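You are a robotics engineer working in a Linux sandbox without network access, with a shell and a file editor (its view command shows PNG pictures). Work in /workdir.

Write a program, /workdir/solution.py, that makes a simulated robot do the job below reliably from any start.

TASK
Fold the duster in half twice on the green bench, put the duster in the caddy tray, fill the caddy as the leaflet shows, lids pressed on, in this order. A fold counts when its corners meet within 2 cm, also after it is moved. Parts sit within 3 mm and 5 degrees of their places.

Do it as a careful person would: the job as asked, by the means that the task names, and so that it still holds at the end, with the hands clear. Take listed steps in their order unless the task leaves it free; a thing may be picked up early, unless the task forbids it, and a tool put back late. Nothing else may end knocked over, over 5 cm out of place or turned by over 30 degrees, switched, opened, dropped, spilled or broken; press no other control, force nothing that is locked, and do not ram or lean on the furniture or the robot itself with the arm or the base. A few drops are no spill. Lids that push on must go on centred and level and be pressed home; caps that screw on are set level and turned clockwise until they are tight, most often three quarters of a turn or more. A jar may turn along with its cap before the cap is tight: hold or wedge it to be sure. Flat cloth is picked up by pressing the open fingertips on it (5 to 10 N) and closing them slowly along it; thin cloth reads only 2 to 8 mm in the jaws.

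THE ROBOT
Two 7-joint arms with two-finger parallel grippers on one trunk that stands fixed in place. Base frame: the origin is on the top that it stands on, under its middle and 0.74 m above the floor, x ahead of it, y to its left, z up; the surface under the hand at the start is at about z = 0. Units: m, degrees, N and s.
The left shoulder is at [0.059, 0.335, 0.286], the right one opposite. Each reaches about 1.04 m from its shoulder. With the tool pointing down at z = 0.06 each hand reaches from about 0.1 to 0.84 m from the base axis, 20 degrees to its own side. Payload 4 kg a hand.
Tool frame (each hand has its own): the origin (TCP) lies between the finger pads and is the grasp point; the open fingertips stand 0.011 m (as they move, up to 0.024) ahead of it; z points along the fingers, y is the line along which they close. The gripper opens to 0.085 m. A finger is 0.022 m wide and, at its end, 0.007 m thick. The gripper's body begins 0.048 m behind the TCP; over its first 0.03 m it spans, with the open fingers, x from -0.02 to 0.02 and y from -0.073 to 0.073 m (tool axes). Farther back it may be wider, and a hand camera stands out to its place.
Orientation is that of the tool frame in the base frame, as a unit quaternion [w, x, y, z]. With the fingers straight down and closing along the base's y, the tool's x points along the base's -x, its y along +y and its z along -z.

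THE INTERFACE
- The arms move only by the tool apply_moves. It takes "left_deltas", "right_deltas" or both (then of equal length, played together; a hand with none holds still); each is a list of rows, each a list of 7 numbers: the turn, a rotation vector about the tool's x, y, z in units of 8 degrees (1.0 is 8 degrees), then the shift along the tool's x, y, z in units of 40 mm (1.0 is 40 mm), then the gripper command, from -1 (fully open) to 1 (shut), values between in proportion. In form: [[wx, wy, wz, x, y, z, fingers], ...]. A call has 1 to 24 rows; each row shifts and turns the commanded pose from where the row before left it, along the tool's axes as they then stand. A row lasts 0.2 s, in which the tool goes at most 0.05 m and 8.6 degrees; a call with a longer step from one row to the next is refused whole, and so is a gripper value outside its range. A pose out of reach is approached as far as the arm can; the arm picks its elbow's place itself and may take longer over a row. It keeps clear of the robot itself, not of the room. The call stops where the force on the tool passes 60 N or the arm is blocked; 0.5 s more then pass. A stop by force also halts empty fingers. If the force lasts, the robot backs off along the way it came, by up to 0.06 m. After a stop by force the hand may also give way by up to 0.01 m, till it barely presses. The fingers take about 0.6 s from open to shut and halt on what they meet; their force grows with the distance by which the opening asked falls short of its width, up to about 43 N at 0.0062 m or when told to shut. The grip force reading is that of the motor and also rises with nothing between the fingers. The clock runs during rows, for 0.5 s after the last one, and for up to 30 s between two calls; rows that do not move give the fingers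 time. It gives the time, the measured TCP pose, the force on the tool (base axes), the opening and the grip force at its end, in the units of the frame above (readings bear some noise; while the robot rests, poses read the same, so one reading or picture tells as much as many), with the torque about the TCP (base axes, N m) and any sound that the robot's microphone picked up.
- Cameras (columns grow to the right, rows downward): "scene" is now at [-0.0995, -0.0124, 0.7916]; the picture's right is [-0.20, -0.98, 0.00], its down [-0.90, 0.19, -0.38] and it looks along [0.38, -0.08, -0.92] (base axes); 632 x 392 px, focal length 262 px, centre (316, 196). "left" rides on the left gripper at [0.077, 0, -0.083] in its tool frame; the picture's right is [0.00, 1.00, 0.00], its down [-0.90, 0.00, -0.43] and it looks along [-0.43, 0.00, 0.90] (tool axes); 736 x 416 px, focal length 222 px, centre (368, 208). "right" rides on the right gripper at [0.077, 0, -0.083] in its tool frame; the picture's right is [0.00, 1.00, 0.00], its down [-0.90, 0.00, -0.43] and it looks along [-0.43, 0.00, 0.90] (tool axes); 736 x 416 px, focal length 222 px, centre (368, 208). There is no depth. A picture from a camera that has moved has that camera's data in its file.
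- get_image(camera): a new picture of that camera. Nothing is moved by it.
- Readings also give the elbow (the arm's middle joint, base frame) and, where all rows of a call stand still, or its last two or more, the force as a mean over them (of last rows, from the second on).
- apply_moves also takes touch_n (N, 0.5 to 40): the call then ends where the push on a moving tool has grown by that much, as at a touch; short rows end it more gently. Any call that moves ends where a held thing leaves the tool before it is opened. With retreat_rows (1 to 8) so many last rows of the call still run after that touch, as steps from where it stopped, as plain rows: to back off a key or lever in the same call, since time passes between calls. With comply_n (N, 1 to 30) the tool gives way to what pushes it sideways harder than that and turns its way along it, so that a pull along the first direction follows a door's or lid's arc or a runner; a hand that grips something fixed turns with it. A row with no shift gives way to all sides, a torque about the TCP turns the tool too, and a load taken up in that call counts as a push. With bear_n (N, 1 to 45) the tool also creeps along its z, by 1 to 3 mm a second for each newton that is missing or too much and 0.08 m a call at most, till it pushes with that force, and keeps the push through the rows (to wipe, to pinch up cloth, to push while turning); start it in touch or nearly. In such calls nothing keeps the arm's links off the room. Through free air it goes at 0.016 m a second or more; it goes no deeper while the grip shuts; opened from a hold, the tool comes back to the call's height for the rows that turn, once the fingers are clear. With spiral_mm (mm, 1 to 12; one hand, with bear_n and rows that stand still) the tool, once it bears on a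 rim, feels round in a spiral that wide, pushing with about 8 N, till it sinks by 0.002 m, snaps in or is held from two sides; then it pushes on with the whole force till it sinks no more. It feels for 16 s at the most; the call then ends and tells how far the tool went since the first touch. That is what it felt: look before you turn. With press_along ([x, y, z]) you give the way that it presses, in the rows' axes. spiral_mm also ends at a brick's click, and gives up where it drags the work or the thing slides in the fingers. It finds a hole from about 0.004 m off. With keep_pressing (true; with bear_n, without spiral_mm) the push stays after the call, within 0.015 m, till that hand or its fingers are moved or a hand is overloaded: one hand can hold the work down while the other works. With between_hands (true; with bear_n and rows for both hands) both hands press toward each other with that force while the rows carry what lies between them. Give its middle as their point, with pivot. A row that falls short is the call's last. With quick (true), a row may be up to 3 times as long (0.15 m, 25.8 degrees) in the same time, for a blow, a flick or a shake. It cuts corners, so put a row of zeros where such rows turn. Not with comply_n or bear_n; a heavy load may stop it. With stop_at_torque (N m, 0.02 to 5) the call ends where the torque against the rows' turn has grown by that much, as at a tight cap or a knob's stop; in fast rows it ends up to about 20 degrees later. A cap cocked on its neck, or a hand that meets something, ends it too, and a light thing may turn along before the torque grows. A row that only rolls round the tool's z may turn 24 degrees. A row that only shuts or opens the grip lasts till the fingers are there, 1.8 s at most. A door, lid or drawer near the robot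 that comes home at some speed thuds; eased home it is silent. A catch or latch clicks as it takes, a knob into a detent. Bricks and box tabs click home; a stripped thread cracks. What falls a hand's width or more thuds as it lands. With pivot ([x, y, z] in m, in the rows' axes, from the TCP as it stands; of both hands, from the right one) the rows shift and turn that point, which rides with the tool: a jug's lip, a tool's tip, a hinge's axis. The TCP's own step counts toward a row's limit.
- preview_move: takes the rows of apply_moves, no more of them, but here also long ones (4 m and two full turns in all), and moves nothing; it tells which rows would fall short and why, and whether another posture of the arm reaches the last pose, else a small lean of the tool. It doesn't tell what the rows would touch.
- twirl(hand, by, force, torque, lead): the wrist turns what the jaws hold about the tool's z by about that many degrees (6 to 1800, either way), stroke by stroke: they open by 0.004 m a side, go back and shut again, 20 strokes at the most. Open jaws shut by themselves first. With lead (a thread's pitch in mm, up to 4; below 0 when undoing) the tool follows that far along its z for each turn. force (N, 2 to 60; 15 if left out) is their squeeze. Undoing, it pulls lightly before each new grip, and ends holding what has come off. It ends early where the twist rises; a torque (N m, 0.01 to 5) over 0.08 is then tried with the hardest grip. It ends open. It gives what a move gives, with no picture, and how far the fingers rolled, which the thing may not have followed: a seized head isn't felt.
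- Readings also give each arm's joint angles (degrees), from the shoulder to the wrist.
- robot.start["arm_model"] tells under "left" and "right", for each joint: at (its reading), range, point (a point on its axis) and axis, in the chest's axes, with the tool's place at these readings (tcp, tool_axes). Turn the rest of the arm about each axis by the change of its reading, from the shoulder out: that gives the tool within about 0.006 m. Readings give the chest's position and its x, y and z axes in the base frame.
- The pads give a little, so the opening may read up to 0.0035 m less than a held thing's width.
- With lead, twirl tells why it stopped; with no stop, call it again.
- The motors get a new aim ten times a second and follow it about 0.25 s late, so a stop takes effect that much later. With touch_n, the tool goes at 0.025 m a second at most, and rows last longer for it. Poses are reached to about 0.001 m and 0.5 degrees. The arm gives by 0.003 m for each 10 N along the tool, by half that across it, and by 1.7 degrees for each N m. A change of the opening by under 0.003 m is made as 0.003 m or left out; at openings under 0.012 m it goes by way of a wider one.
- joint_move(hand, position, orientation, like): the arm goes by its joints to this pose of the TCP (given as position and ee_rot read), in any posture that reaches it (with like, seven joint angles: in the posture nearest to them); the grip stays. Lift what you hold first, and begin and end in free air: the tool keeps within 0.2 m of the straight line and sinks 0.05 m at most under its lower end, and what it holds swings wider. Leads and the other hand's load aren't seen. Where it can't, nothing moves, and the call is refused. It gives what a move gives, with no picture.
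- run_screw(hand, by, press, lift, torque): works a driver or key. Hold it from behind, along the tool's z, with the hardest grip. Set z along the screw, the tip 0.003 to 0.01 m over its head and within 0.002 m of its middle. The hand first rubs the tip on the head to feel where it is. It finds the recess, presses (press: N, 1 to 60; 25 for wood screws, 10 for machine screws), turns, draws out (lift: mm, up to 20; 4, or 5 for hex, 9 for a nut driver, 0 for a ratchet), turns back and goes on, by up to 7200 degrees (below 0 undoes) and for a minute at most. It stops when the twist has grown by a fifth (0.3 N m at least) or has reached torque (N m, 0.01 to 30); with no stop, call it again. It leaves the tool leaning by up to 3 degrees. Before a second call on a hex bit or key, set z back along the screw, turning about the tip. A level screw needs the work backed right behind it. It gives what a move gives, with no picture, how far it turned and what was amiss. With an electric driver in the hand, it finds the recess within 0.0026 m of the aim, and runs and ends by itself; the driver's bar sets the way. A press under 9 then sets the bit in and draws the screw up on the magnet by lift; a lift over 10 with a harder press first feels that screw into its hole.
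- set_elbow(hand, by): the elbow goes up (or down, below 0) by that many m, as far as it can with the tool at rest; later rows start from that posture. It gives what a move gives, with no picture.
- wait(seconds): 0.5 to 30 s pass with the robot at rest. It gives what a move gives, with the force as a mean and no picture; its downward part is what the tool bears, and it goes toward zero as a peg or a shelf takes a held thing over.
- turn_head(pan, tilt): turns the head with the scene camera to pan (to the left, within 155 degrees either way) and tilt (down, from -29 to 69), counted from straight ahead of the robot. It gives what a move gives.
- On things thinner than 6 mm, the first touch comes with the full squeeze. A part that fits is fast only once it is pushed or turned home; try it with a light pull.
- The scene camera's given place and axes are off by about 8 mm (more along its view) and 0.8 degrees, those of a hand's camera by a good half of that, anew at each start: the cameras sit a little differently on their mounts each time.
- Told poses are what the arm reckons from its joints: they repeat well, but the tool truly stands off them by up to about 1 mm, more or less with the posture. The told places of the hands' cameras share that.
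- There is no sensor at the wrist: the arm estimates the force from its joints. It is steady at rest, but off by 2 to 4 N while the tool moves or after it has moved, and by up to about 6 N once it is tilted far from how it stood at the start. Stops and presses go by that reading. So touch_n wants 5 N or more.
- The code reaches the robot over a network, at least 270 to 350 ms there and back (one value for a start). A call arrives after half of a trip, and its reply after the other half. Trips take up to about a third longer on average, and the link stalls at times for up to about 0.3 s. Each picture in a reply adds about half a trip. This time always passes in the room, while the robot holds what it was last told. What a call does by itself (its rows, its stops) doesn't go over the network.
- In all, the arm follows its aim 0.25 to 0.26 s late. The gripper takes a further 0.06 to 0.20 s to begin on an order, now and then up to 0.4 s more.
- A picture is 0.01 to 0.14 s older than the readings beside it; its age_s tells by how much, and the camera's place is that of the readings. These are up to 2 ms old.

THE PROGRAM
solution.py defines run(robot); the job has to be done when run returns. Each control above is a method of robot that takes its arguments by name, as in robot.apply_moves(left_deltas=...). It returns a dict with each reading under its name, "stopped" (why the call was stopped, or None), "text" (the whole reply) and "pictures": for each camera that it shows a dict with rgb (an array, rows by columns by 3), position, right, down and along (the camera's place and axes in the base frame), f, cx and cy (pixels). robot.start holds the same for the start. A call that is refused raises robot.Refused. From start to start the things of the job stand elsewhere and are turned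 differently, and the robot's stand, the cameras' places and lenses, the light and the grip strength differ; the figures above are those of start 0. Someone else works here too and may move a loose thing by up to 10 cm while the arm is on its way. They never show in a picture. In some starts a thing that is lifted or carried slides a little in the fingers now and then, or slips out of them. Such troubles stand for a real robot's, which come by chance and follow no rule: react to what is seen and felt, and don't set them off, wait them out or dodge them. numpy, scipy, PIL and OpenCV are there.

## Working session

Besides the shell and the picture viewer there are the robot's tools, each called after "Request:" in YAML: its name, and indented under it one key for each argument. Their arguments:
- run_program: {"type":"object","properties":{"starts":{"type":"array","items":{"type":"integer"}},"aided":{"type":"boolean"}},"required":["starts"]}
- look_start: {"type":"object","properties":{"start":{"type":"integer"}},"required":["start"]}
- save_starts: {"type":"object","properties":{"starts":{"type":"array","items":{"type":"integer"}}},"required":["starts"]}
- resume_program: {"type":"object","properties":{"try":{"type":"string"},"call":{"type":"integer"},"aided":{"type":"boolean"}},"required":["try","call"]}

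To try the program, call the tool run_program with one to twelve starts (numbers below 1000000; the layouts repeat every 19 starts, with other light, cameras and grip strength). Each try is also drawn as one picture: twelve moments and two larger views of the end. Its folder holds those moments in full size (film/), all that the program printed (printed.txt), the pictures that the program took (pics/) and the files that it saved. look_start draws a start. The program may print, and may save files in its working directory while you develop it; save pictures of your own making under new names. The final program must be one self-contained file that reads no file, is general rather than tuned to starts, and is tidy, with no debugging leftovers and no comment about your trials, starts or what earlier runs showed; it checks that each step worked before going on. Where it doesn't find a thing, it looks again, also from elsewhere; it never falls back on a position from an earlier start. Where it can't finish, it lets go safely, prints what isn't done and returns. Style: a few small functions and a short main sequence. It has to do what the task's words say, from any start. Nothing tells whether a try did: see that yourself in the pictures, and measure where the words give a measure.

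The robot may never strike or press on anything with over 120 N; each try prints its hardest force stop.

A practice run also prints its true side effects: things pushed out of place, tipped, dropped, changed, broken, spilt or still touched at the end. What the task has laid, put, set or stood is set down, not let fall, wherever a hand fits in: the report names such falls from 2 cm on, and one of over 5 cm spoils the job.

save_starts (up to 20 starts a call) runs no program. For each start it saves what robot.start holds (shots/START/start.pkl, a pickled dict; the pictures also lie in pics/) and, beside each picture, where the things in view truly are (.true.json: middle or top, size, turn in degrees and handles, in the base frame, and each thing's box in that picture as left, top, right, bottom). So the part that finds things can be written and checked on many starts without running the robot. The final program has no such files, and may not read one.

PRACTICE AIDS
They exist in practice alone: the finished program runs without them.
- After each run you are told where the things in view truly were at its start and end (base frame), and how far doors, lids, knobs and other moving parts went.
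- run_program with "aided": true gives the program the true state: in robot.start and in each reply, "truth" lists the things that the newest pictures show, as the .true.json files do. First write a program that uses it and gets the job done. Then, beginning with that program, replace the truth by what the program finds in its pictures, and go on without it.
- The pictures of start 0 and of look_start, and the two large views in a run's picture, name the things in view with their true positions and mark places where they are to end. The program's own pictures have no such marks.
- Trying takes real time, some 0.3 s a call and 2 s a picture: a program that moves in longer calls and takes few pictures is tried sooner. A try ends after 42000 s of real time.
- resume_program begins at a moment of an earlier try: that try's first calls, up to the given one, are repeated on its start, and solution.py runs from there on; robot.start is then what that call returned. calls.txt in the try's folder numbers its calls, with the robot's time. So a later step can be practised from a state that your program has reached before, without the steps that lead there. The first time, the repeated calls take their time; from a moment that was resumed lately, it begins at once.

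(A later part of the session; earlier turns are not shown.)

Request:
run_program:
  starts: [115,118,124,126,127,130,132,134,145,149,151,164]
  aided: true

```text
start 115: the program ran to its end; ended at 110 s after 37 calls; force stops 0; side effects: none; picture: runs/048_start115/film.png
truly, at the start (base frame, m): duster middle [0.391, 0.361, 0.022], its own corners [[0.322, 0.299, 0.005], [0.308, 0.387, 0.001], [0.439, 0.337, 0.025], [0.438, 0.268, 0.001]], 20% lying open; green bench top [0.325, -0.135, 0.0], turned 90.0 degrees; caddy tray top [0.365, -0.078, 0.018], turned 90.0 degrees; small oil bottle middle [0.414, -0.489, 0.015], turned 2.0 degrees; small cleaner bottle middle [0.264, -0.383, 0.053], turned -104.0 degrees; small cream bottle middle [0.31, -0.395, 0.053], turned -90.0 degrees; polish tin middle [0.184, 0.043, 0.021], turned -31.0 degrees; polish tin middle [0.175, -0.051, 0.026], turned -46.0 degrees; shine brush middle [0.185, -0.407, 0.028], turned -102.0 degrees; polish knob middle [0.26, -0.432, 0.035], turned 76.0 degrees; polish lid middle [0.192, -0.315, 0.017], turned -172.0 degrees; polish lid middle [0.178, -0.169, 0.017], turned -65.0 degrees; care caddy middle [0.365, -0.157, 0.026], turned -90.0 degrees; caddy board middle [0.315, -0.205, 0.006], turned -90.0 degrees; caddy leaflet middle [0.593, -0.259, 0.133], turned -90.0 degrees
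truly, at the end (base frame, m): duster middle [0.391, 0.361, 0.022], its own corners [[0.322, 0.299, 0.005], [0.308, 0.387, 0.001], [0.439, 0.337, 0.025], [0.438, 0.268, 0.001]], 20% lying open; green bench top [0.325, -0.135, 0.0], turned 90.0 degrees; caddy tray top [0.365, -0.078, 0.018], turned 90.0 degrees; small oil bottle middle [0.414, -0.489, 0.015], turned 2.0 degrees; small cleaner bottle middle [0.264, -0.383, 0.053], turned -104.0 degrees; small cream bottle middle [0.31, -0.395, 0.053], turned -90.0 degrees; polish tin middle [0.184, 0.043, 0.021], turned -31.0 degrees; polish tin middle [0.175, -0.051, 0.026], turned -46.0 degrees; shine brush middle [0.185, -0.407, 0.028], turned -102.0 degrees; polish knob middle [0.26, -0.432, 0.035], turned 76.0 degrees; polish lid middle [0.192, -0.315, 0.017], turned -172.0 degrees; polish lid middle [0.178, -0.169, 0.017], turned -65.0 degrees; care caddy middle [0.365, -0.157, 0.026], turned -90.0 degrees; caddy board middle [0.315, -0.205, 0.006], turned -90.0 degrees; leather coin purse middle [0.355, 0.546, 0.008], turned -4.0 degrees; caddy leaflet middle [0.593, -0.259, 0.133], turned -90.0 degrees

start 118: the program ran to its end; ended at 354 s after 171 calls; force stops 0; side effects: none; picture: runs/048_start118/film.png
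truly, at the start (base frame, m): duster middle [0.388, 0.344, 0.018], its own corners [[0.303, 0.277, 0.014], [0.295, 0.354, 0.008], [0.446, 0.356, 0.001], [0.433, 0.251, 0.001]], 21% lying open; green bench top [0.375, -0.135, 0.0], turned 90.0 degrees; caddy tray top [0.415, -0.078, 0.018], turned 90.0 degrees; small oil bottle middle [0.364, -0.49, 0.015], turned 2.0 degrees; small cleaner bottle middle [0.482, -0.374, 0.053], turned 83.0 degrees; small cream bottle middle [0.434, -0.481, 0.015], turned -1.0 degrees; polish tin middle [0.222, 0.009, 0.026], turned -70.0 degrees; polish tin middle [0.329, -0.39, 0.026], turned -174.0 degrees; shine brush middle [0.206, -0.412, 0.028], turned 162.0 degrees; polish knob middle [0.495, -0.502, 0.014], turned 0.0 degrees; polish lid middle [0.21, -0.311, 0.017], turned 163.0 degrees; polish lid middle [0.25, -0.181, 0.017], turned 90.0 degrees; care caddy middle [0.415, -0.157, 0.026], turned -90.0 degrees; caddy leaflet middle [0.661, -0.147, 0.133], turned -88.0 degrees; caddy board middle [0.365, -0.205, 0.006], turned -90.0 degrees
truly, at the end (base frame, m): duster middle [0.413, -0.076, 0.021], its own corners [[0.344, -0.007, 0.024], [0.352, 0.002, 0.019], [0.342, -0.004, 0.02], [0.34, -0.008, 0.022]], 27% lying open; green bench top [0.375, -0.135, 0.0], turned 90.0 degrees; caddy tray top [0.415, -0.078, 0.018], turned 90.0 degrees; small oil bottle middle [0.364, -0.49, 0.015], turned 2.0 degrees; small cleaner bottle middle [0.482, -0.374, 0.053], turned 83.0 degrees; small cream bottle middle [0.434, -0.481, 0.015], turned -1.0 degrees; polish tin middle [0.222, 0.009, 0.026], turned -70.0 degrees; polish tin middle [0.329, -0.39, 0.026], turned -174.0 degrees; shine brush middle [0.206, -0.412, 0.028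], turned 162.0 degrees; polish knob middle [0.495, -0.502, 0.014], turned 0.0 degrees; polish lid middle [0.21, -0.311, 0.017], turned 163.0 degrees; polish lid middle [0.25, -0.181, 0.017], turned 90.0 degrees; care caddy middle [0.415, -0.157, 0.026], turned -90.0 degrees; caddy board middle [0.365, -0.205, 0.006], turned -90.0 degrees; caddy leaflet middle [0.661, -0.147, 0.133], turned -88.0 degrees
truly, parts that move: brown mailer right outer wall turns from 90 (shut) to 0 (open) degrees: -0 at the start, -0 to -0 on the way, -0 at the end; brown mailer right front ear turns from 90 (shut) to 0 (open) degrees: -0 at the start, -0 to -0 on the way, -0 at the end; brown mailer right inner wall turns from 90 (shut) to 0 (open) degrees: 0 at the start, 0 to 0 on the way, 0 at the end; brown mailer right wall top turns from 90 (shut) to 0 (open) degrees: 0 at the start, 0 to 0 on the way, 0 at the end
The duster lies folded in the tray and the caddy is filled.

start 124: the program ran to its end; ended at 769 s after 383 calls; force stops 0; side effects: none; picture: runs/048_start124/film.png
truly, at the start (base frame, m): duster middle [0.442, 0.405, 0.019], its own corners [[0.345, 0.358, 0.005], [0.353, 0.431, 0.021], [0.513, 0.407, 0.001], [0.47, 0.313, 0.001]], 22% lying open; green bench top [0.375, -0.085, 0.0], turned 90.0 degrees; caddy tray top [0.415, -0.028, 0.018], turned 90.0 degrees; small oil bottle middle [0.474, -0.448, 0.015], turned -1.0 degrees; small cleaner bottle middle [0.471, -0.32, 0.053], turned -169.0 degrees; small cream bottle middle [0.401, -0.351, 0.053], turned 106.0 degrees; polish tin middle [0.228, 0.046, 0.026], turned 33.0 degrees; polish tin middle [0.194, -0.053, 0.022], turned -79.0 degrees; shine brush middle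 [0.222, -0.296, 0.028], turned 14.0 degrees; polish knob middle [0.265, -0.365, 0.035], turned 45.0 degrees; polish lid middle [0.198, -0.215, 0.015], turned -52.0 degrees; polish lid middle [0.208, -0.129, 0.017], turned -84.0 degrees; care caddy middle [0.415, -0.107, 0.026], turned -90.0 degrees; caddy board middle [0.365, -0.155, 0.006], turned -90.0 degrees; caddy leaflet middle [0.66, -0.137, 0.133], turned -85.0 degrees
truly, at the end (base frame, m): duster middle [0.438, 0.221, 0.004], its own corners [[0.608, 0.342, 0.003], [0.561, 0.083, 0.001], [0.265, 0.101, 0.01], [0.383, 0.26, 0.001]], 87% lying open; green bench top [0.375, -0.085, 0.0], turned 90.0 degrees; caddy tray top [0.415, -0.028, 0.018], turned 90.0 degrees; small oil bottle middle [0.474, -0.448, 0.015], turned -1.0 degrees; small cleaner bottle middle [0.471, -0.32, 0.053], turned -169.0 degrees; small cream bottle middle [0.401, -0.351, 0.053], turned 106.0 degrees; polish tin middle [0.228, 0.046, 0.026], turned 33.0 degrees; polish tin middle [0.194, -0.053, 0.022], turned -79.0 degrees; shine brush middle [0.222, -0.296, 0.028], turned 14.0 degrees; polish knob middle [0.265, -0.365, 0.035], turned 45.0 degrees; polish lid middle [0.198, -0.215, 0.015], turned -52.0 degrees; polish lid middle [0.208, -0.129, 0.017], turned -84.0 degrees; care caddy middle [0.415, -0.107, 0.026], turned -90.0 degrees; caddy board middle [0.365, -0.155, 0.006], turned -90.0 degrees; caddy leaflet middle [0.66, -0.137, 0.133], turned -85.0 degrees
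truly, parts that move: brown mailer right inner wall turns from 90 (shut) to 0 (open) degrees: 0 at the start, 0 to 0 on the way, 0 at the end; brown mailer right lid wing turns from 90 (shut) to 0 (open) degrees: 0 at the start, 0 to 0 on the way, 0 at the end; brown mailer right wall top turns from 90 (shut) to 0 (open) degrees: 0 at the start, 0 to 0 on the way, 0 at the end

start 126: the program ran to its end; ended at 610 s after 305 calls; force stops 0; side effects: none; picture: runs/048_start126/film.png
truly, at the start (base frame, m): duster middle [0.398, 0.289, 0.018], its own corners [[0.33, 0.22, 0.01], [0.308, 0.315, 0.005], [0.453, 0.268, 0.025], [0.455, 0.212, 0.001]], 21% lying open; green bench top [0.375, -0.185, 0.0], turned 90.0 degrees; caddy tray top [0.415, -0.128, 0.018], turned 90.0 degrees; small oil bottle middle [0.221, -0.546, 0.015], turned 180.0 degrees; small cleaner bottle middle [0.499, -0.549, 0.015], turned -180.0 degrees; small cream bottle middle [0.346, -0.538, 0.015], turned 178.0 degrees; polish tin middle [0.25, -0.06, 0.026], turned -90.0 degrees; polish tin middle [0.25, -0.145, 0.026], turned -90.0 degrees; shine brush middle [0.237, -0.427, 0.028], turned -90.0 degrees; polish knob middle [0.409, -0.53, 0.014], turned 6.0 degrees; polish lid middle [0.218, -0.314, 0.017], turned 170.0 degrees; polish lid middle [0.219, -0.219, 0.017], turned 100.0 degrees; care caddy middle [0.415, -0.207, 0.026], turned -90.0 degrees; caddy board middle [0.365, -0.255, 0.006], turned -90.0 degrees; caddy leaflet middle [0.649, -0.196, 0.133], turned -88.0 degrees
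truly, at the end (base frame, m): duster middle [0.409, -0.133, 0.022], its own corners [[0.331, -0.072, 0.022], [0.332, -0.071, 0.02], [0.339, -0.066, 0.019], [0.334, -0.07, 0.025]], 26% lying open; green bench top [0.375, -0.185, 0.0], turned 90.0 degrees; caddy tray top [0.415, -0.128, 0.018], turned 90.0 degrees; small oil bottle middle [0.221, -0.546, 0.015], turned 180.0 degrees; small cleaner bottle middle [0.499, -0.549, 0.015], turned -180.0 degrees; small cream bottle middle [0.346, -0.538, 0.015], turned 178.0 degrees; polish tin middle [0.25, -0.06, 0.026], turned -90.0 degrees; polish tin middle [0.25, -0.145, 0.026], turned -90.0 degrees; shine brush middle [0.237, -0.427, 0.028], turned -90.0 degrees; polish knob middle [0.409, -0.53, 0.014], turned 6.0 degrees; polish lid middle [0.218, -0.314, 0.017], turned 170.0 degrees; polish lid middle [0.219, -0.219, 0.017], turned 100.0 degrees; care caddy middle [0.415, -0.207, 0.026], turned -90.0 degrees; caddy board middle [0.365, -0.255, 0.006], turned -90.0 degrees; caddy leaflet middle [0.649, -0.196, 0.133], turned -88.0 degrees
truly, parts that move: brown mailer right inner wall turns from 90 (shut) to 0 (open) degrees: 0 at the start, 0 to 0 on the way, 0 at the end; brown mailer right front ear turns from 90 (shut) to 0 (open) degrees: -0 at the start, -0 to -0 on the way, -0 at the end; brown mailer right wall top turns from 90 (shut) to 0 (open) degrees: 0 at the start, 0 to 0 on the way, 0 at the end
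The duster lies folded in the tray and the caddy is filled.

start 127: the program ran to its end; ended at 330 s after 155 calls; force stops 0; side effects: none; picture: runs/048_start127/film.png
truly, at the start (base frame, m): duster middle [0.453, 0.41, 0.02], its own corners [[0.364, 0.356, 0.011], [0.371, 0.443, 0.003], [0.518, 0.391, 0.001], [0.481, 0.317, 0.001]], 21% lying open; green bench top [0.375, -0.085, 0.0], turned 90.0 degrees; caddy tray top [0.415, -0.028, 0.018], turned 90.0 degrees; small oil bottle middle [0.475, -0.372, 0.053], turned 134.0 degrees; small cleaner bottle middle [0.365, -0.335, 0.053], turned 68.0 degrees; small cream bottle middle [0.164, -0.337, 0.015], turned 89.0 degrees; polish tin middle [0.271, 0.028, 0.026], turned -87.0 degrees; polish tin middle [0.195, 0.014, 0.022], turned -17.0 degrees; shine brush middle [0.276, -0.332, 0.028], turned 4.0 degrees; polish knob middle [0.318, -0.459, 0.014], turned 170.0 degrees; polish lid middle [0.25, -0.217, 0.017], turned 90.0 degrees; polish lid middle [0.215, -0.116, 0.017], turned -87.0 degrees; caddy leaflet middle [0.65, -0.174, 0.133], turned -89.0 degrees; care caddy middle [0.415, -0.107, 0.026], turned -90.0 degrees; caddy board middle [0.365, -0.155, 0.006], turned -90.0 degrees
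truly, at the end (base frame, m): duster middle [0.417, -0.022, 0.021], its own corners [[0.349, 0.051, 0.024], [0.356, 0.055, 0.019], [0.348, 0.052, 0.02], [0.346, 0.049, 0.021]], 27% lying open; green bench top [0.375, -0.085, 0.0], turned 90.0 degrees; caddy tray top [0.415, -0.028, 0.018], turned 90.0 degrees; small oil bottle middle [0.475, -0.372, 0.053], turned 134.0 degrees; small cleaner bottle middle [0.365, -0.335, 0.053], turned 68.0 degrees; small cream bottle middle [0.164, -0.337, 0.015], turned 89.0 degrees; polish tin middle [0.271, 0.028, 0.026], turned -87.0 degrees; polish tin middle [0.195, 0.014, 0.022], turned -17.0 degrees; shine brush middle [0.276, -0.332, 0.028], turned 4.0 degrees; polish knob middle [0.318, -0.459, 0.014], turned 170.0 degrees; polish lid middle [0.25, -0.217, 0.017], turned 90.0 degrees; polish lid middle [0.215, -0.116, 0.017], turned -87.0 degrees; care caddy middle [0.415, -0.107, 0.026], turned -90.0 degrees; caddy board middle [0.365, -0.155, 0.006], turned -90.0 degrees; caddy leaflet middle [0.65, -0.174, 0.133], turned -89.0 degrees
truly, parts that move: brown mailer right inner wall turns from 90 (shut) to 0 (open) degrees: 0 at the start, 0 to 0 on the way, 0 at the end; brown mailer right wall top turns from 90 (shut) to 0 (open) degrees: 0 at the start, 0 to 0 on the way, 0 at the end; brown mailer right lid wing turns from 90 (shut) to 0 (open) degrees: 0 at the start, 0 to 0 on the way, 0 at the end
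The duster lies folded in the tray and the caddy is filled.

start 130: the program ran to its end; ended at 78 s after 34 calls; force stops 0; side effects: none; picture: runs/048_start130/film.png
truly, at the start (base frame, m): duster middle [0.372, 0.397, 0.021], its own corners [[0.32, 0.367, 0.001], [0.292, 0.436, 0.003], [0.402, 0.368, 0.029], [0.413, 0.305, 0.001]], 20% lying open; green bench top [0.375, -0.085, 0.0], turned 90.0 degrees; caddy tray top [0.415, -0.028, 0.018], turned 90.0 degrees; small oil bottle middle [0.309, -0.325, 0.053], turned 101.0 degrees; small cleaner bottle middle [0.486, -0.442, 0.015], turned -179.0 degrees; small cream bottle middle [0.36, -0.345, 0.053], turned -90.0 degrees; polish tin middle [0.196, 0.053, 0.023], turned 125.0 degrees; polish tin middle [0.25, -0.045, 0.026], turned -90.0 degrees; shine brush middle [0.206, -0.399, 0.025], turned 26.0 degrees; polish knob middle [0.363, -0.438, 0.014], turned -10.0 degrees; polish lid middle [0.25, -0.217, 0.017], turned 90.0 degrees; polish lid middle [0.226, -0.139, 0.017], turned -116.0 degrees; care caddy middle [0.415, -0.107, 0.026], turned -90.0 degrees; caddy board middle [0.365, -0.155, 0.006], turned -90.0 degrees; caddy leaflet middle [0.663, -0.095, 0.133], turned -87.0 degrees
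truly, at the end (base frame, m): duster middle [0.372, 0.397, 0.021], its own corners [[0.32, 0.367, 0.001], [0.292, 0.436, 0.003], [0.402, 0.368, 0.029], [0.413, 0.305, 0.001]], 20% lying open; green bench top [0.375, -0.085, 0.0], turned 90.0 degrees; caddy tray top [0.415, -0.028, 0.018], turned 90.0 degrees; small oil bottle middle [0.309, -0.325, 0.053], turned 101.0 degrees; small cleaner bottle middle [0.486, -0.442, 0.015], turned -179.0 degrees; small cream bottle middle [0.36, -0.345, 0.053], turned -90.0 degrees; polish tin middle [0.196, 0.053, 0.023], turned 125.0 degrees; polish tin middle [0.25, -0.045, 0.026], turned -90.0 degrees; shine brush middle [0.206, -0.399, 0.025], turned 26.0 degrees; polish knob middle [0.363, -0.438, 0.014], turned -10.0 degrees; polish lid middle [0.25, -0.217, 0.017], turned 90.0 degrees; polish lid middle [0.226, -0.139, 0.017], turned -116.0 degrees; care caddy middle [0.415, -0.107, 0.026], turned -90.0 degrees; caddy board middle [0.365, -0.155, 0.006], turned -90.0 degrees; leather coin purse middle [0.405, 0.596, 0.008], turned -4.0 degrees; caddy leaflet middle [0.663, -0.095, 0.133], turned -87.0 degrees

start 132: the program ran to its end; ended at 79 s after 35 calls; force stops 0; side effects: none; picture: runs/048_start132/film.png
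truly, at the start (base frame, m): duster middle [0.341, 0.354, 0.02], its own corners [[0.29, 0.325, 0.001], [0.259, 0.388, 0.008], [0.353, 0.327, 0.05], [0.395, 0.26, 0.001]], 20% lying open; green bench top [0.375, -0.135, 0.0], turned 90.0 degrees; caddy tray top [0.415, -0.078, 0.018], turned 90.0 degrees; small oil bottle middle [0.391, -0.481, 0.015], turned 0.0 degrees; small cleaner bottle middle [0.509, -0.429, 0.053], turned -2.0 degrees; small cream bottle middle [0.413, -0.37, 0.053], turned 23.0 degrees; polish tin middle [0.219, -0.016, 0.026], turned 172.0 degrees; polish tin middle [0.211, -0.095, 0.026], turned 57.0 degrees; shine brush middle [0.2, -0.347, 0.027], turned -177.0 degrees; polish knob middle [0.297, -0.395, 0.035], turned -90.0 degrees; polish lid middle [0.25, -0.267, 0.017], turned 90.0 degrees; polish lid middle [0.207, -0.188, 0.017], turned 166.0 degrees; care caddy middle [0.415, -0.157, 0.026], turned -90.0 degrees; caddy board middle [0.365, -0.205, 0.006], turned -90.0 degrees; caddy leaflet middle [0.671, -0.203, 0.133], turned -87.0 degrees
truly, at the end (base frame, m): duster middle [0.341, 0.354, 0.02], its own corners [[0.29, 0.325, 0.001], [0.259, 0.388, 0.008], [0.353, 0.327, 0.05], [0.395, 0.26, 0.001]], 20% lying open; green bench top [0.375, -0.135, 0.0], turned 90.0 degrees; caddy tray top [0.415, -0.078, 0.018], turned 90.0 degrees; small oil bottle middle [0.391, -0.481, 0.015], turned 0.0 degrees; small cleaner bottle middle [0.509, -0.429, 0.053], turned -2.0 degrees; small cream bottle middle [0.413, -0.37, 0.053], turned 23.0 degrees; polish tin middle [0.219, -0.016, 0.026], turned 172.0 degrees; polish tin middle [0.211, -0.095, 0.026], turned 57.0 degrees; shine brush middle [0.2, -0.347, 0.027], turned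 -177.0 degrees; polish knob middle [0.297, -0.395, 0.035], turned -90.0 degrees; polish lid middle [0.25, -0.267, 0.017], turned 90.0 degrees; polish lid middle [0.207, -0.188, 0.017], turned 166.0 degrees; care caddy middle [0.415, -0.157, 0.026], turned -90.0 degrees; caddy board middle [0.365, -0.205, 0.006], turned -90.0 degrees; leather coin purse middle [0.405, 0.546, 0.008], turned -4.0 degrees; balm tin middle [0.275, 0.546, 0.008], turned -85.0 degrees

start 134: the program ran to its end; ended at 101 s after 38 calls; force stops 0; side effects: none; picture: runs/048_start134/film.png
truly, at the start (base frame, m): duster middle [0.392, 0.361, 0.022], its own corners [[0.322, 0.299, 0.005], [0.308, 0.386, 0.001], [0.439, 0.337, 0.025], [0.439, 0.268, 0.001]], 20% lying open; green bench top [0.325, -0.135, 0.0], turned 90.0 degrees; caddy tray top [0.365, -0.078, 0.018], turned 90.0 degrees; small oil bottle middle [0.414, -0.489, 0.015], turned 2.0 degrees; small cleaner bottle middle [0.264, -0.383, 0.053], turned -104.0 degrees; small cream bottle middle [0.31, -0.395, 0.053], turned -90.0 degrees; polish tin middle [0.184, 0.043, 0.021], turned -31.0 degrees; polish tin middle [0.175, -0.051, 0.026], turned -46.0 degrees; shine brush middle [0.185, -0.407, 0.028], turned -102.0 degrees; polish knob middle [0.26, -0.432, 0.035], turned 76.0 degrees; polish lid middle [0.192, -0.315, 0.017], turned -172.0 degrees; polish lid middle [0.178, -0.169, 0.017], turned -65.0 degrees; care caddy middle [0.365, -0.157, 0.026], turned -90.0 degrees; caddy leaflet middle [0.593, -0.259, 0.133], turned -90.0 degrees; caddy board middle [0.315, -0.205, 0.006], turned -90.0 degrees
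truly, at the end (base frame, m): duster middle [0.392, 0.361, 0.022], its own corners [[0.322, 0.299, 0.005], [0.308, 0.386, 0.001], [0.439, 0.337, 0.025], [0.439, 0.268, 0.001]], 20% lying open; green bench top [0.325, -0.135, 0.0], turned 90.0 degrees; caddy tray top [0.365, -0.078, 0.018], turned 90.0 degrees; small oil bottle middle [0.414, -0.489, 0.015], turned 2.0 degrees; small cleaner bottle middle [0.264, -0.383, 0.053], turned -104.0 degrees; small cream bottle middle [0.31, -0.395, 0.053], turned -90.0 degrees; polish tin middle [0.184, 0.043, 0.021], turned -31.0 degrees; polish tin middle [0.175, -0.051, 0.026], turned -46.0 degrees; shine brush middle [0.185, -0.407, 0.028], turned -102.0 degrees; polish knob middle [0.26, -0.432, 0.035], turned 76.0 degrees; polish lid middle [0.192, -0.315, 0.017], turned -172.0 degrees; polish lid middle [0.178, -0.169, 0.017], turned -65.0 degrees; care caddy middle [0.365, -0.157, 0.026], turned -90.0 degrees; caddy board middle [0.315, -0.205, 0.006], turned -90.0 degrees; leather coin purse middle [0.355, 0.546, 0.008], turned -4.0 degrees; caddy leaflet middle [0.593, -0.259, 0.133], turned -90.0 degrees

start 145: the program ran to its end; ended at 716 s after 365 calls; force stops 0; side effects: none; picture: runs/048_start145/film.png
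truly, at the start (base frame, m): duster middle [0.398, 0.289, 0.018], its own corners [[0.33, 0.22, 0.01], [0.308, 0.315, 0.005], [0.453, 0.268, 0.025], [0.455, 0.212, 0.001]], 21% lying open; green bench top [0.375, -0.185, 0.0], turned 90.0 degrees; caddy tray top [0.415, -0.128, 0.018], turned 90.0 degrees; small oil bottle middle [0.221, -0.546, 0.015], turned 180.0 degrees; small cleaner bottle middle [0.499, -0.549, 0.015], turned -180.0 degrees; small cream bottle middle [0.346, -0.538, 0.015], turned 178.0 degrees; polish tin middle [0.25, -0.06, 0.026], turned -90.0 degrees; polish tin middle [0.25, -0.145, 0.026], turned -90.0 degrees; shine brush middle [0.237, -0.427, 0.028], turned -90.0 degrees; polish knob middle [0.409, -0.53, 0.014], turned 6.0 degrees; polish lid middle [0.218, -0.314, 0.017], turned 170.0 degrees; polish lid middle [0.219, -0.219, 0.017], turned 100.0 degrees; care caddy middle [0.415, -0.207, 0.026], turned -90.0 degrees; caddy board middle [0.365, -0.255, 0.006], turned -90.0 degrees; caddy leaflet middle [0.649, -0.196, 0.133], turned -88.0 degrees
truly, at the end (base frame, m): duster middle [0.418, -0.114, 0.023], its own corners [[0.357, -0.045, 0.019], [0.376, -0.036, 0.021], [0.356, -0.041, 0.032], [0.359, -0.047, 0.021]], 26% lying open; green bench top [0.375, -0.185, 0.0], turned 90.0 degrees; caddy tray top [0.415, -0.128, 0.018], turned 90.0 degrees; small oil bottle middle [0.221, -0.546, 0.015], turned 180.0 degrees; small cleaner bottle middle [0.499, -0.549, 0.015], turned -180.0 degrees; small cream bottle middle [0.346, -0.538, 0.015], turned 178.0 degrees; polish tin middle [0.25, -0.06, 0.026], turned -90.0 degrees; polish tin middle [0.25, -0.145, 0.026], turned -90.0 degrees; shine brush middle [0.237, -0.427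, 0.028], turned -90.0 degrees; polish knob middle [0.409, -0.53, 0.014], turned 6.0 degrees; polish lid middle [0.218, -0.314, 0.017], turned 170.0 degrees; polish lid middle [0.219, -0.219, 0.017], turned 100.0 degrees; care caddy middle [0.415, -0.207, 0.026], turned -90.0 degrees; caddy board middle [0.365, -0.255, 0.006], turned -90.0 degrees; caddy leaflet middle [0.649, -0.196, 0.133], turned -88.0 degrees
truly, parts that move: brown mailer right inner wall turns from 90 (shut) to 0 (open) degrees: 0 at the start, 0 to 0 on the way, 0 at the end; brown mailer right outer wall turns from 90 (shut) to 0 (open) degrees: -0 at the start, -0 to -0 on the way, -0 at the end; brown mailer right wall top turns from 90 (shut) to 0 (open) degrees: 0 at the start, 0 to 0 on the way, 0 at the end; brown mailer right lid wing turns from 90 (shut) to 0 (open) degrees: 0 at the start, 0 to 0 on the way, 0 at the end
duster: stopped in row 4 (left hand): the held thing left the tool; the commanded pose is now the measured one; trying again
The duster lies folded in the tray and the caddy is filled.

start 149: the program ran to its end; ended at 80 s after 34 calls; force stops 0; side effects: none; picture: runs/048_start149/film.png
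truly, at the start (base frame, m): duster middle [0.372, 0.397, 0.021], its own corners [[0.32, 0.367, 0.001], [0.292, 0.436, 0.003], [0.402, 0.368, 0.029], [0.413, 0.305, 0.001]], 20% lying open; green bench top [0.375, -0.085, 0.0], turned 90.0 degrees; caddy tray top [0.415, -0.028, 0.018], turned 90.0 degrees; small oil bottle middle [0.309, -0.325, 0.053], turned 101.0 degrees; small cleaner bottle middle [0.486, -0.442, 0.015], turned -179.0 degrees; small cream bottle middle [0.36, -0.345, 0.053], turned -90.0 degrees; polish tin middle [0.196, 0.053, 0.023], turned 125.0 degrees; polish tin middle [0.25, -0.045, 0.026], turned -90.0 degrees; shine brush middle [0.206, -0.399, 0.025], turned 26.0 degrees; polish knob middle [0.363, -0.438, 0.014], turned -10.0 degrees; polish lid middle [0.25, -0.217, 0.017], turned 90.0 degrees; polish lid middle [0.226, -0.139, 0.017], turned -116.0 degrees; care caddy middle [0.415, -0.107, 0.026], turned -90.0 degrees; caddy board middle [0.365, -0.155, 0.006], turned -90.0 degrees; caddy leaflet middle [0.663, -0.095, 0.133], turned -87.0 degrees; leather coin purse middle [0.405, 0.596, 0.008], turned -4.0 degrees
truly, at the end (base frame, m): duster middle [0.372, 0.397, 0.021], its own corners [[0.32, 0.367, 0.001], [0.292, 0.436, 0.003], [0.402, 0.368, 0.029], [0.413, 0.305, 0.001]], 20% lying open; green bench top [0.375, -0.085, 0.0], turned 90.0 degrees; caddy tray top [0.415, -0.028, 0.018], turned 90.0 degrees; small oil bottle middle [0.309, -0.325, 0.053], turned 101.0 degrees; small cleaner bottle middle [0.486, -0.442, 0.015], turned -179.0 degrees; small cream bottle middle [0.36, -0.345, 0.053], turned -90.0 degrees; polish tin middle [0.196, 0.053, 0.023], turned 125.0 degrees; polish tin middle [0.25,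 -0.045, 0.026], turned -90.0 degrees; shine brush middle [0.206, -0.399, 0.025], turned 26.0 degrees; polish knob middle [0.363, -0.438, 0.014], turned -10.0 degrees; polish lid middle [0.25, -0.217, 0.017], turned 90.0 degrees; polish lid middle [0.226, -0.139, 0.017], turned -116.0 degrees; care caddy middle [0.415, -0.107, 0.026], turned -90.0 degrees; caddy board middle [0.365, -0.155, 0.006], turned -90.0 degrees; leather coin purse middle [0.405, 0.596, 0.008], turned -4.0 degrees; caddy leaflet middle [0.663, -0.095, 0.133], turned -87.0 degrees

start 151: the program ran to its end; ended at 81 s after 35 calls; force stops 0; side effects: none; picture: runs/048_start151/film.png
truly, at the start (base frame, m): duster middle [0.341, 0.354, 0.02], its own corners [[0.29, 0.325, 0.001], [0.259, 0.388, 0.008], [0.353, 0.327, 0.05], [0.395, 0.26, 0.001]], 20% lying open; green bench top [0.375, -0.135, 0.0], turned 90.0 degrees; caddy tray top [0.415, -0.078, 0.018], turned 90.0 degrees; small oil bottle middle [0.391, -0.481, 0.015], turned 0.0 degrees; small cleaner bottle middle [0.509, -0.429, 0.053], turned -2.0 degrees; small cream bottle middle [0.413, -0.37, 0.053], turned 23.0 degrees; polish tin middle [0.219, -0.016, 0.026], turned 172.0 degrees; polish tin middle [0.211, -0.095, 0.026], turned 57.0 degrees; shine brush middle [0.2, -0.347, 0.027], turned -177.0 degrees; polish knob middle [0.297, -0.395, 0.035], turned -90.0 degrees; polish lid middle [0.25, -0.267, 0.017], turned 90.0 degrees; polish lid middle [0.207, -0.188, 0.017], turned 166.0 degrees; care caddy middle [0.415, -0.157, 0.026], turned -90.0 degrees; caddy leaflet middle [0.671, -0.203, 0.133], turned -87.0 degrees; caddy board middle [0.365, -0.205, 0.006], turned -90.0 degrees
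truly, at the end (base frame, m): duster middle [0.341, 0.354, 0.02], its own corners [[0.29, 0.325, 0.001], [0.259, 0.388, 0.008], [0.353, 0.327, 0.05], [0.395, 0.26, 0.001]], 20% lying open; green bench top [0.375, -0.135, 0.0], turned 90.0 degrees; caddy tray top [0.415, -0.078, 0.018], turned 90.0 degrees; small oil bottle middle [0.391, -0.481, 0.015], turned 0.0 degrees; small cleaner bottle middle [0.509, -0.429, 0.053], turned -2.0 degrees; small cream bottle middle [0.413, -0.37, 0.053], turned 23.0 degrees; polish tin middle [0.219, -0.016, 0.026], turned 172.0 degrees; polish tin middle [0.211, -0.095, 0.026], turned 57.0 degrees; shine brush middle [0.2, -0.347, 0.027], turned -177.0 degrees; polish knob middle [0.297, -0.395, 0.035], turned -90.0 degrees; polish lid middle [0.25, -0.267, 0.017], turned 90.0 degrees; polish lid middle [0.207, -0.188, 0.017], turned 166.0 degrees; care caddy middle [0.415, -0.157, 0.026], turned -90.0 degrees; caddy board middle [0.365, -0.205, 0.006], turned -90.0 degrees; leather coin purse middle [0.405, 0.546, 0.008], turned -4.0 degrees; balm tin middle [0.275, 0.546, 0.008], turned -85.0 degrees

start 164: the program ran to its end; ended at 787 s after 376 calls; force stops 0; side effects: none; picture: runs/048_start164/film.png
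truly, at the start (base frame, m): duster middle [0.398, 0.289, 0.018], its own corners [[0.33, 0.22, 0.01], [0.308, 0.315, 0.005], [0.453, 0.268, 0.025], [0.455, 0.212, 0.001]], 21% lying open; green bench top [0.375, -0.185, 0.0], turned 90.0 degrees; caddy tray top [0.415, -0.128, 0.018], turned 90.0 degrees; small oil bottle middle [0.221, -0.546, 0.015], turned 180.0 degrees; small cleaner bottle middle [0.499, -0.549, 0.015], turned -180.0 degrees; small cream bottle middle [0.346, -0.538, 0.015], turned 178.0 degrees; polish tin middle [0.25, -0.06, 0.026], turned -90.0 degrees; polish tin middle [0.25, -0.145, 0.026], turned -90.0 degrees; shine brush middle [0.237, -0.427, 0.028], turned -90.0 degrees; polish knob middle [0.409, -0.53, 0.014], turned 6.0 degrees; polish lid middle [0.218, -0.314, 0.017], turned 170.0 degrees; polish lid middle [0.219, -0.219, 0.017], turned 100.0 degrees; care caddy middle [0.415, -0.207, 0.026], turned -90.0 degrees; caddy leaflet middle [0.649, -0.196, 0.133], turned -88.0 degrees; caddy board middle [0.365, -0.255, 0.006], turned -90.0 degrees
truly, at the end (base frame, m): duster middle [0.55, 0.252, 0.016], its own corners [[0.524, 0.36, 0.001], [0.565, 0.336, 0.019], [0.667, 0.148, 0.006], [0.483, 0.349, 0.016]], 27% lying open; green bench top [0.375, -0.185, 0.0], turned 90.0 degrees; caddy tray top [0.415, -0.128, 0.018], turned 90.0 degrees; small oil bottle middle [0.221, -0.546, 0.015], turned 180.0 degrees; small cleaner bottle middle [0.499, -0.549, 0.015], turned -180.0 degrees; small cream bottle middle [0.346, -0.538, 0.015], turned 178.0 degrees; polish tin middle [0.25, -0.06, 0.026], turned -90.0 degrees; polish tin middle [0.25, -0.145, 0.026], turned -90.0 degrees; shine brush middle [0.237, -0.427, 0.028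], turned -90.0 degrees; polish knob middle [0.409, -0.53, 0.014], turned 6.0 degrees; polish lid middle [0.218, -0.314, 0.017], turned 170.0 degrees; polish lid middle [0.219, -0.219, 0.017], turned 100.0 degrees; care caddy middle [0.415, -0.207, 0.026], turned -90.0 degrees; caddy board middle [0.365, -0.255, 0.006], turned -90.0 degrees; caddy leaflet middle [0.649, -0.196, 0.133], turned -88.0 degrees; leather coin purse middle [0.405, 0.496, 0.008], turned -4.0 degrees
truly, parts that move: brown mailer right inner wall turns from 90 (shut) to 0 (open) degrees: 0 at the start, 0 to 0 on the way, 0 at the end; brown mailer right wall top turns from 90 (shut) to 0 (open) degrees: 0 at the start, 0 to 0 on the way, 0 at the end; brown mailer right lid wing turns from 90 (shut) to 0 (open) degrees: 0 at the start, 0 to 0 on the way, 0 at the end
```

```bash
cd /workdir; grep -A14 CRASH runs/048_start130/log.txt | head -40; python3 dev/seq.py 048
```

```text
[  106] CRASH Traceback (most recent call last):
  File "solution.py", line 2073, in run
    do_duster(rig, look_round(rig))
    ~~~~~~~~~^^^^^^^^^^^^^^^^^^^^^^
  File "solution.py", line 2010, in do_duster
    middle = advance(rig, view, attempt)
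  File "solution.py", line 1989, in advance
    return flatten_and_fold(rig, view, attempt)
  File "solution.py", line 1978, in flatten_and_fold
    view = overview(rig, draw_out(rig, view))
                         ~~~~~~~~^^^^^^^^^^^
  File "solution.py", line 1744, in draw_out
    if view.heaped and view.middle[0] < 0.46 and (corner := corner_on_top(rig, view)):
                                                            ~~~~~~~~~~~~~^^^^^^^^^^^
  File "solution.py", line 1717, in corner_on_top
115 33:.2 !(most recent call last):
118 29:.21 d 48:.55 d 63:.94hhh d 78:.96hh-h d 93:.99hhhh 117:L2g[2,5] 152:L4g13 171:L4g16
124 29:.22 d 48:.54 d 63:.96hh-h d 81:.97hhhh d 96:1.0hhhh 122:L2g[5,3] regripl 167:g41 d 186:g41 s8-[82,31] 216:.39 d 231:.42 H[47] 247:.42 d 263:.46 d 278:.47 s9-[59,59] 309:.69 d 327:.81-h d 342:.85hhh d 358:.86hhh d 374:.92hhh d
126 29:.21 d 48:.44 d 63:.51 d 78:.7 d 93:.89h-- d 112:.89h--- d 127:.82h--- d 146:.83hh-- s21F+[24,24] 171:.83hh-- d 186:.85h--h S-[32,24] 211:.86hhhh d 227:.98hhhh 251:L2g[9,7] 286:L4g13 305:L4g10
127 29:.21 d 48:.5 d 63:.96hh-h d 78:1.0hhhh 101:L2g[4,5] 136:L4g14 155:L4g12
130 30:.2 !(most recent call last):
132 31:.2 !(most recent call last):
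134 34:.2 !(most recent call last):
145 29:.21 d 48:.45 d 63:.51 d 78:.76 d 93:.91hh-- d 108:.91hh-- d 123:.91hh-- d 138:.9hh-- SF-[24,24] 163:.84-hh- d 179:.84-hh- s17-[32,32] 214:.68 d 229:.71 S-[32,32] 255:.89hhhh d 270:.98hhhh 294:L2g[9,7] 329:L4g27 348:g25 H[12] !slip 365:L4g23
149 30:.2 !(most recent call last):
151 31:.2 !(most recent call last):
164 32:.21 d 51:.45 d 66:.51 d 81:.7 d 96:.84hh-- d 111:.87hh-- d 126:.8 d 142:.81hh-- s21F+[36,23] 167:.78 d 182:.79 S-[21,40] 207:.78 d 222:.99hhhh 246:L2g[10,7] regripl 291:L4g36 310:g34 H[44] 326:.24 d 341:.24 s18+[44,17] 367:.2 d
```

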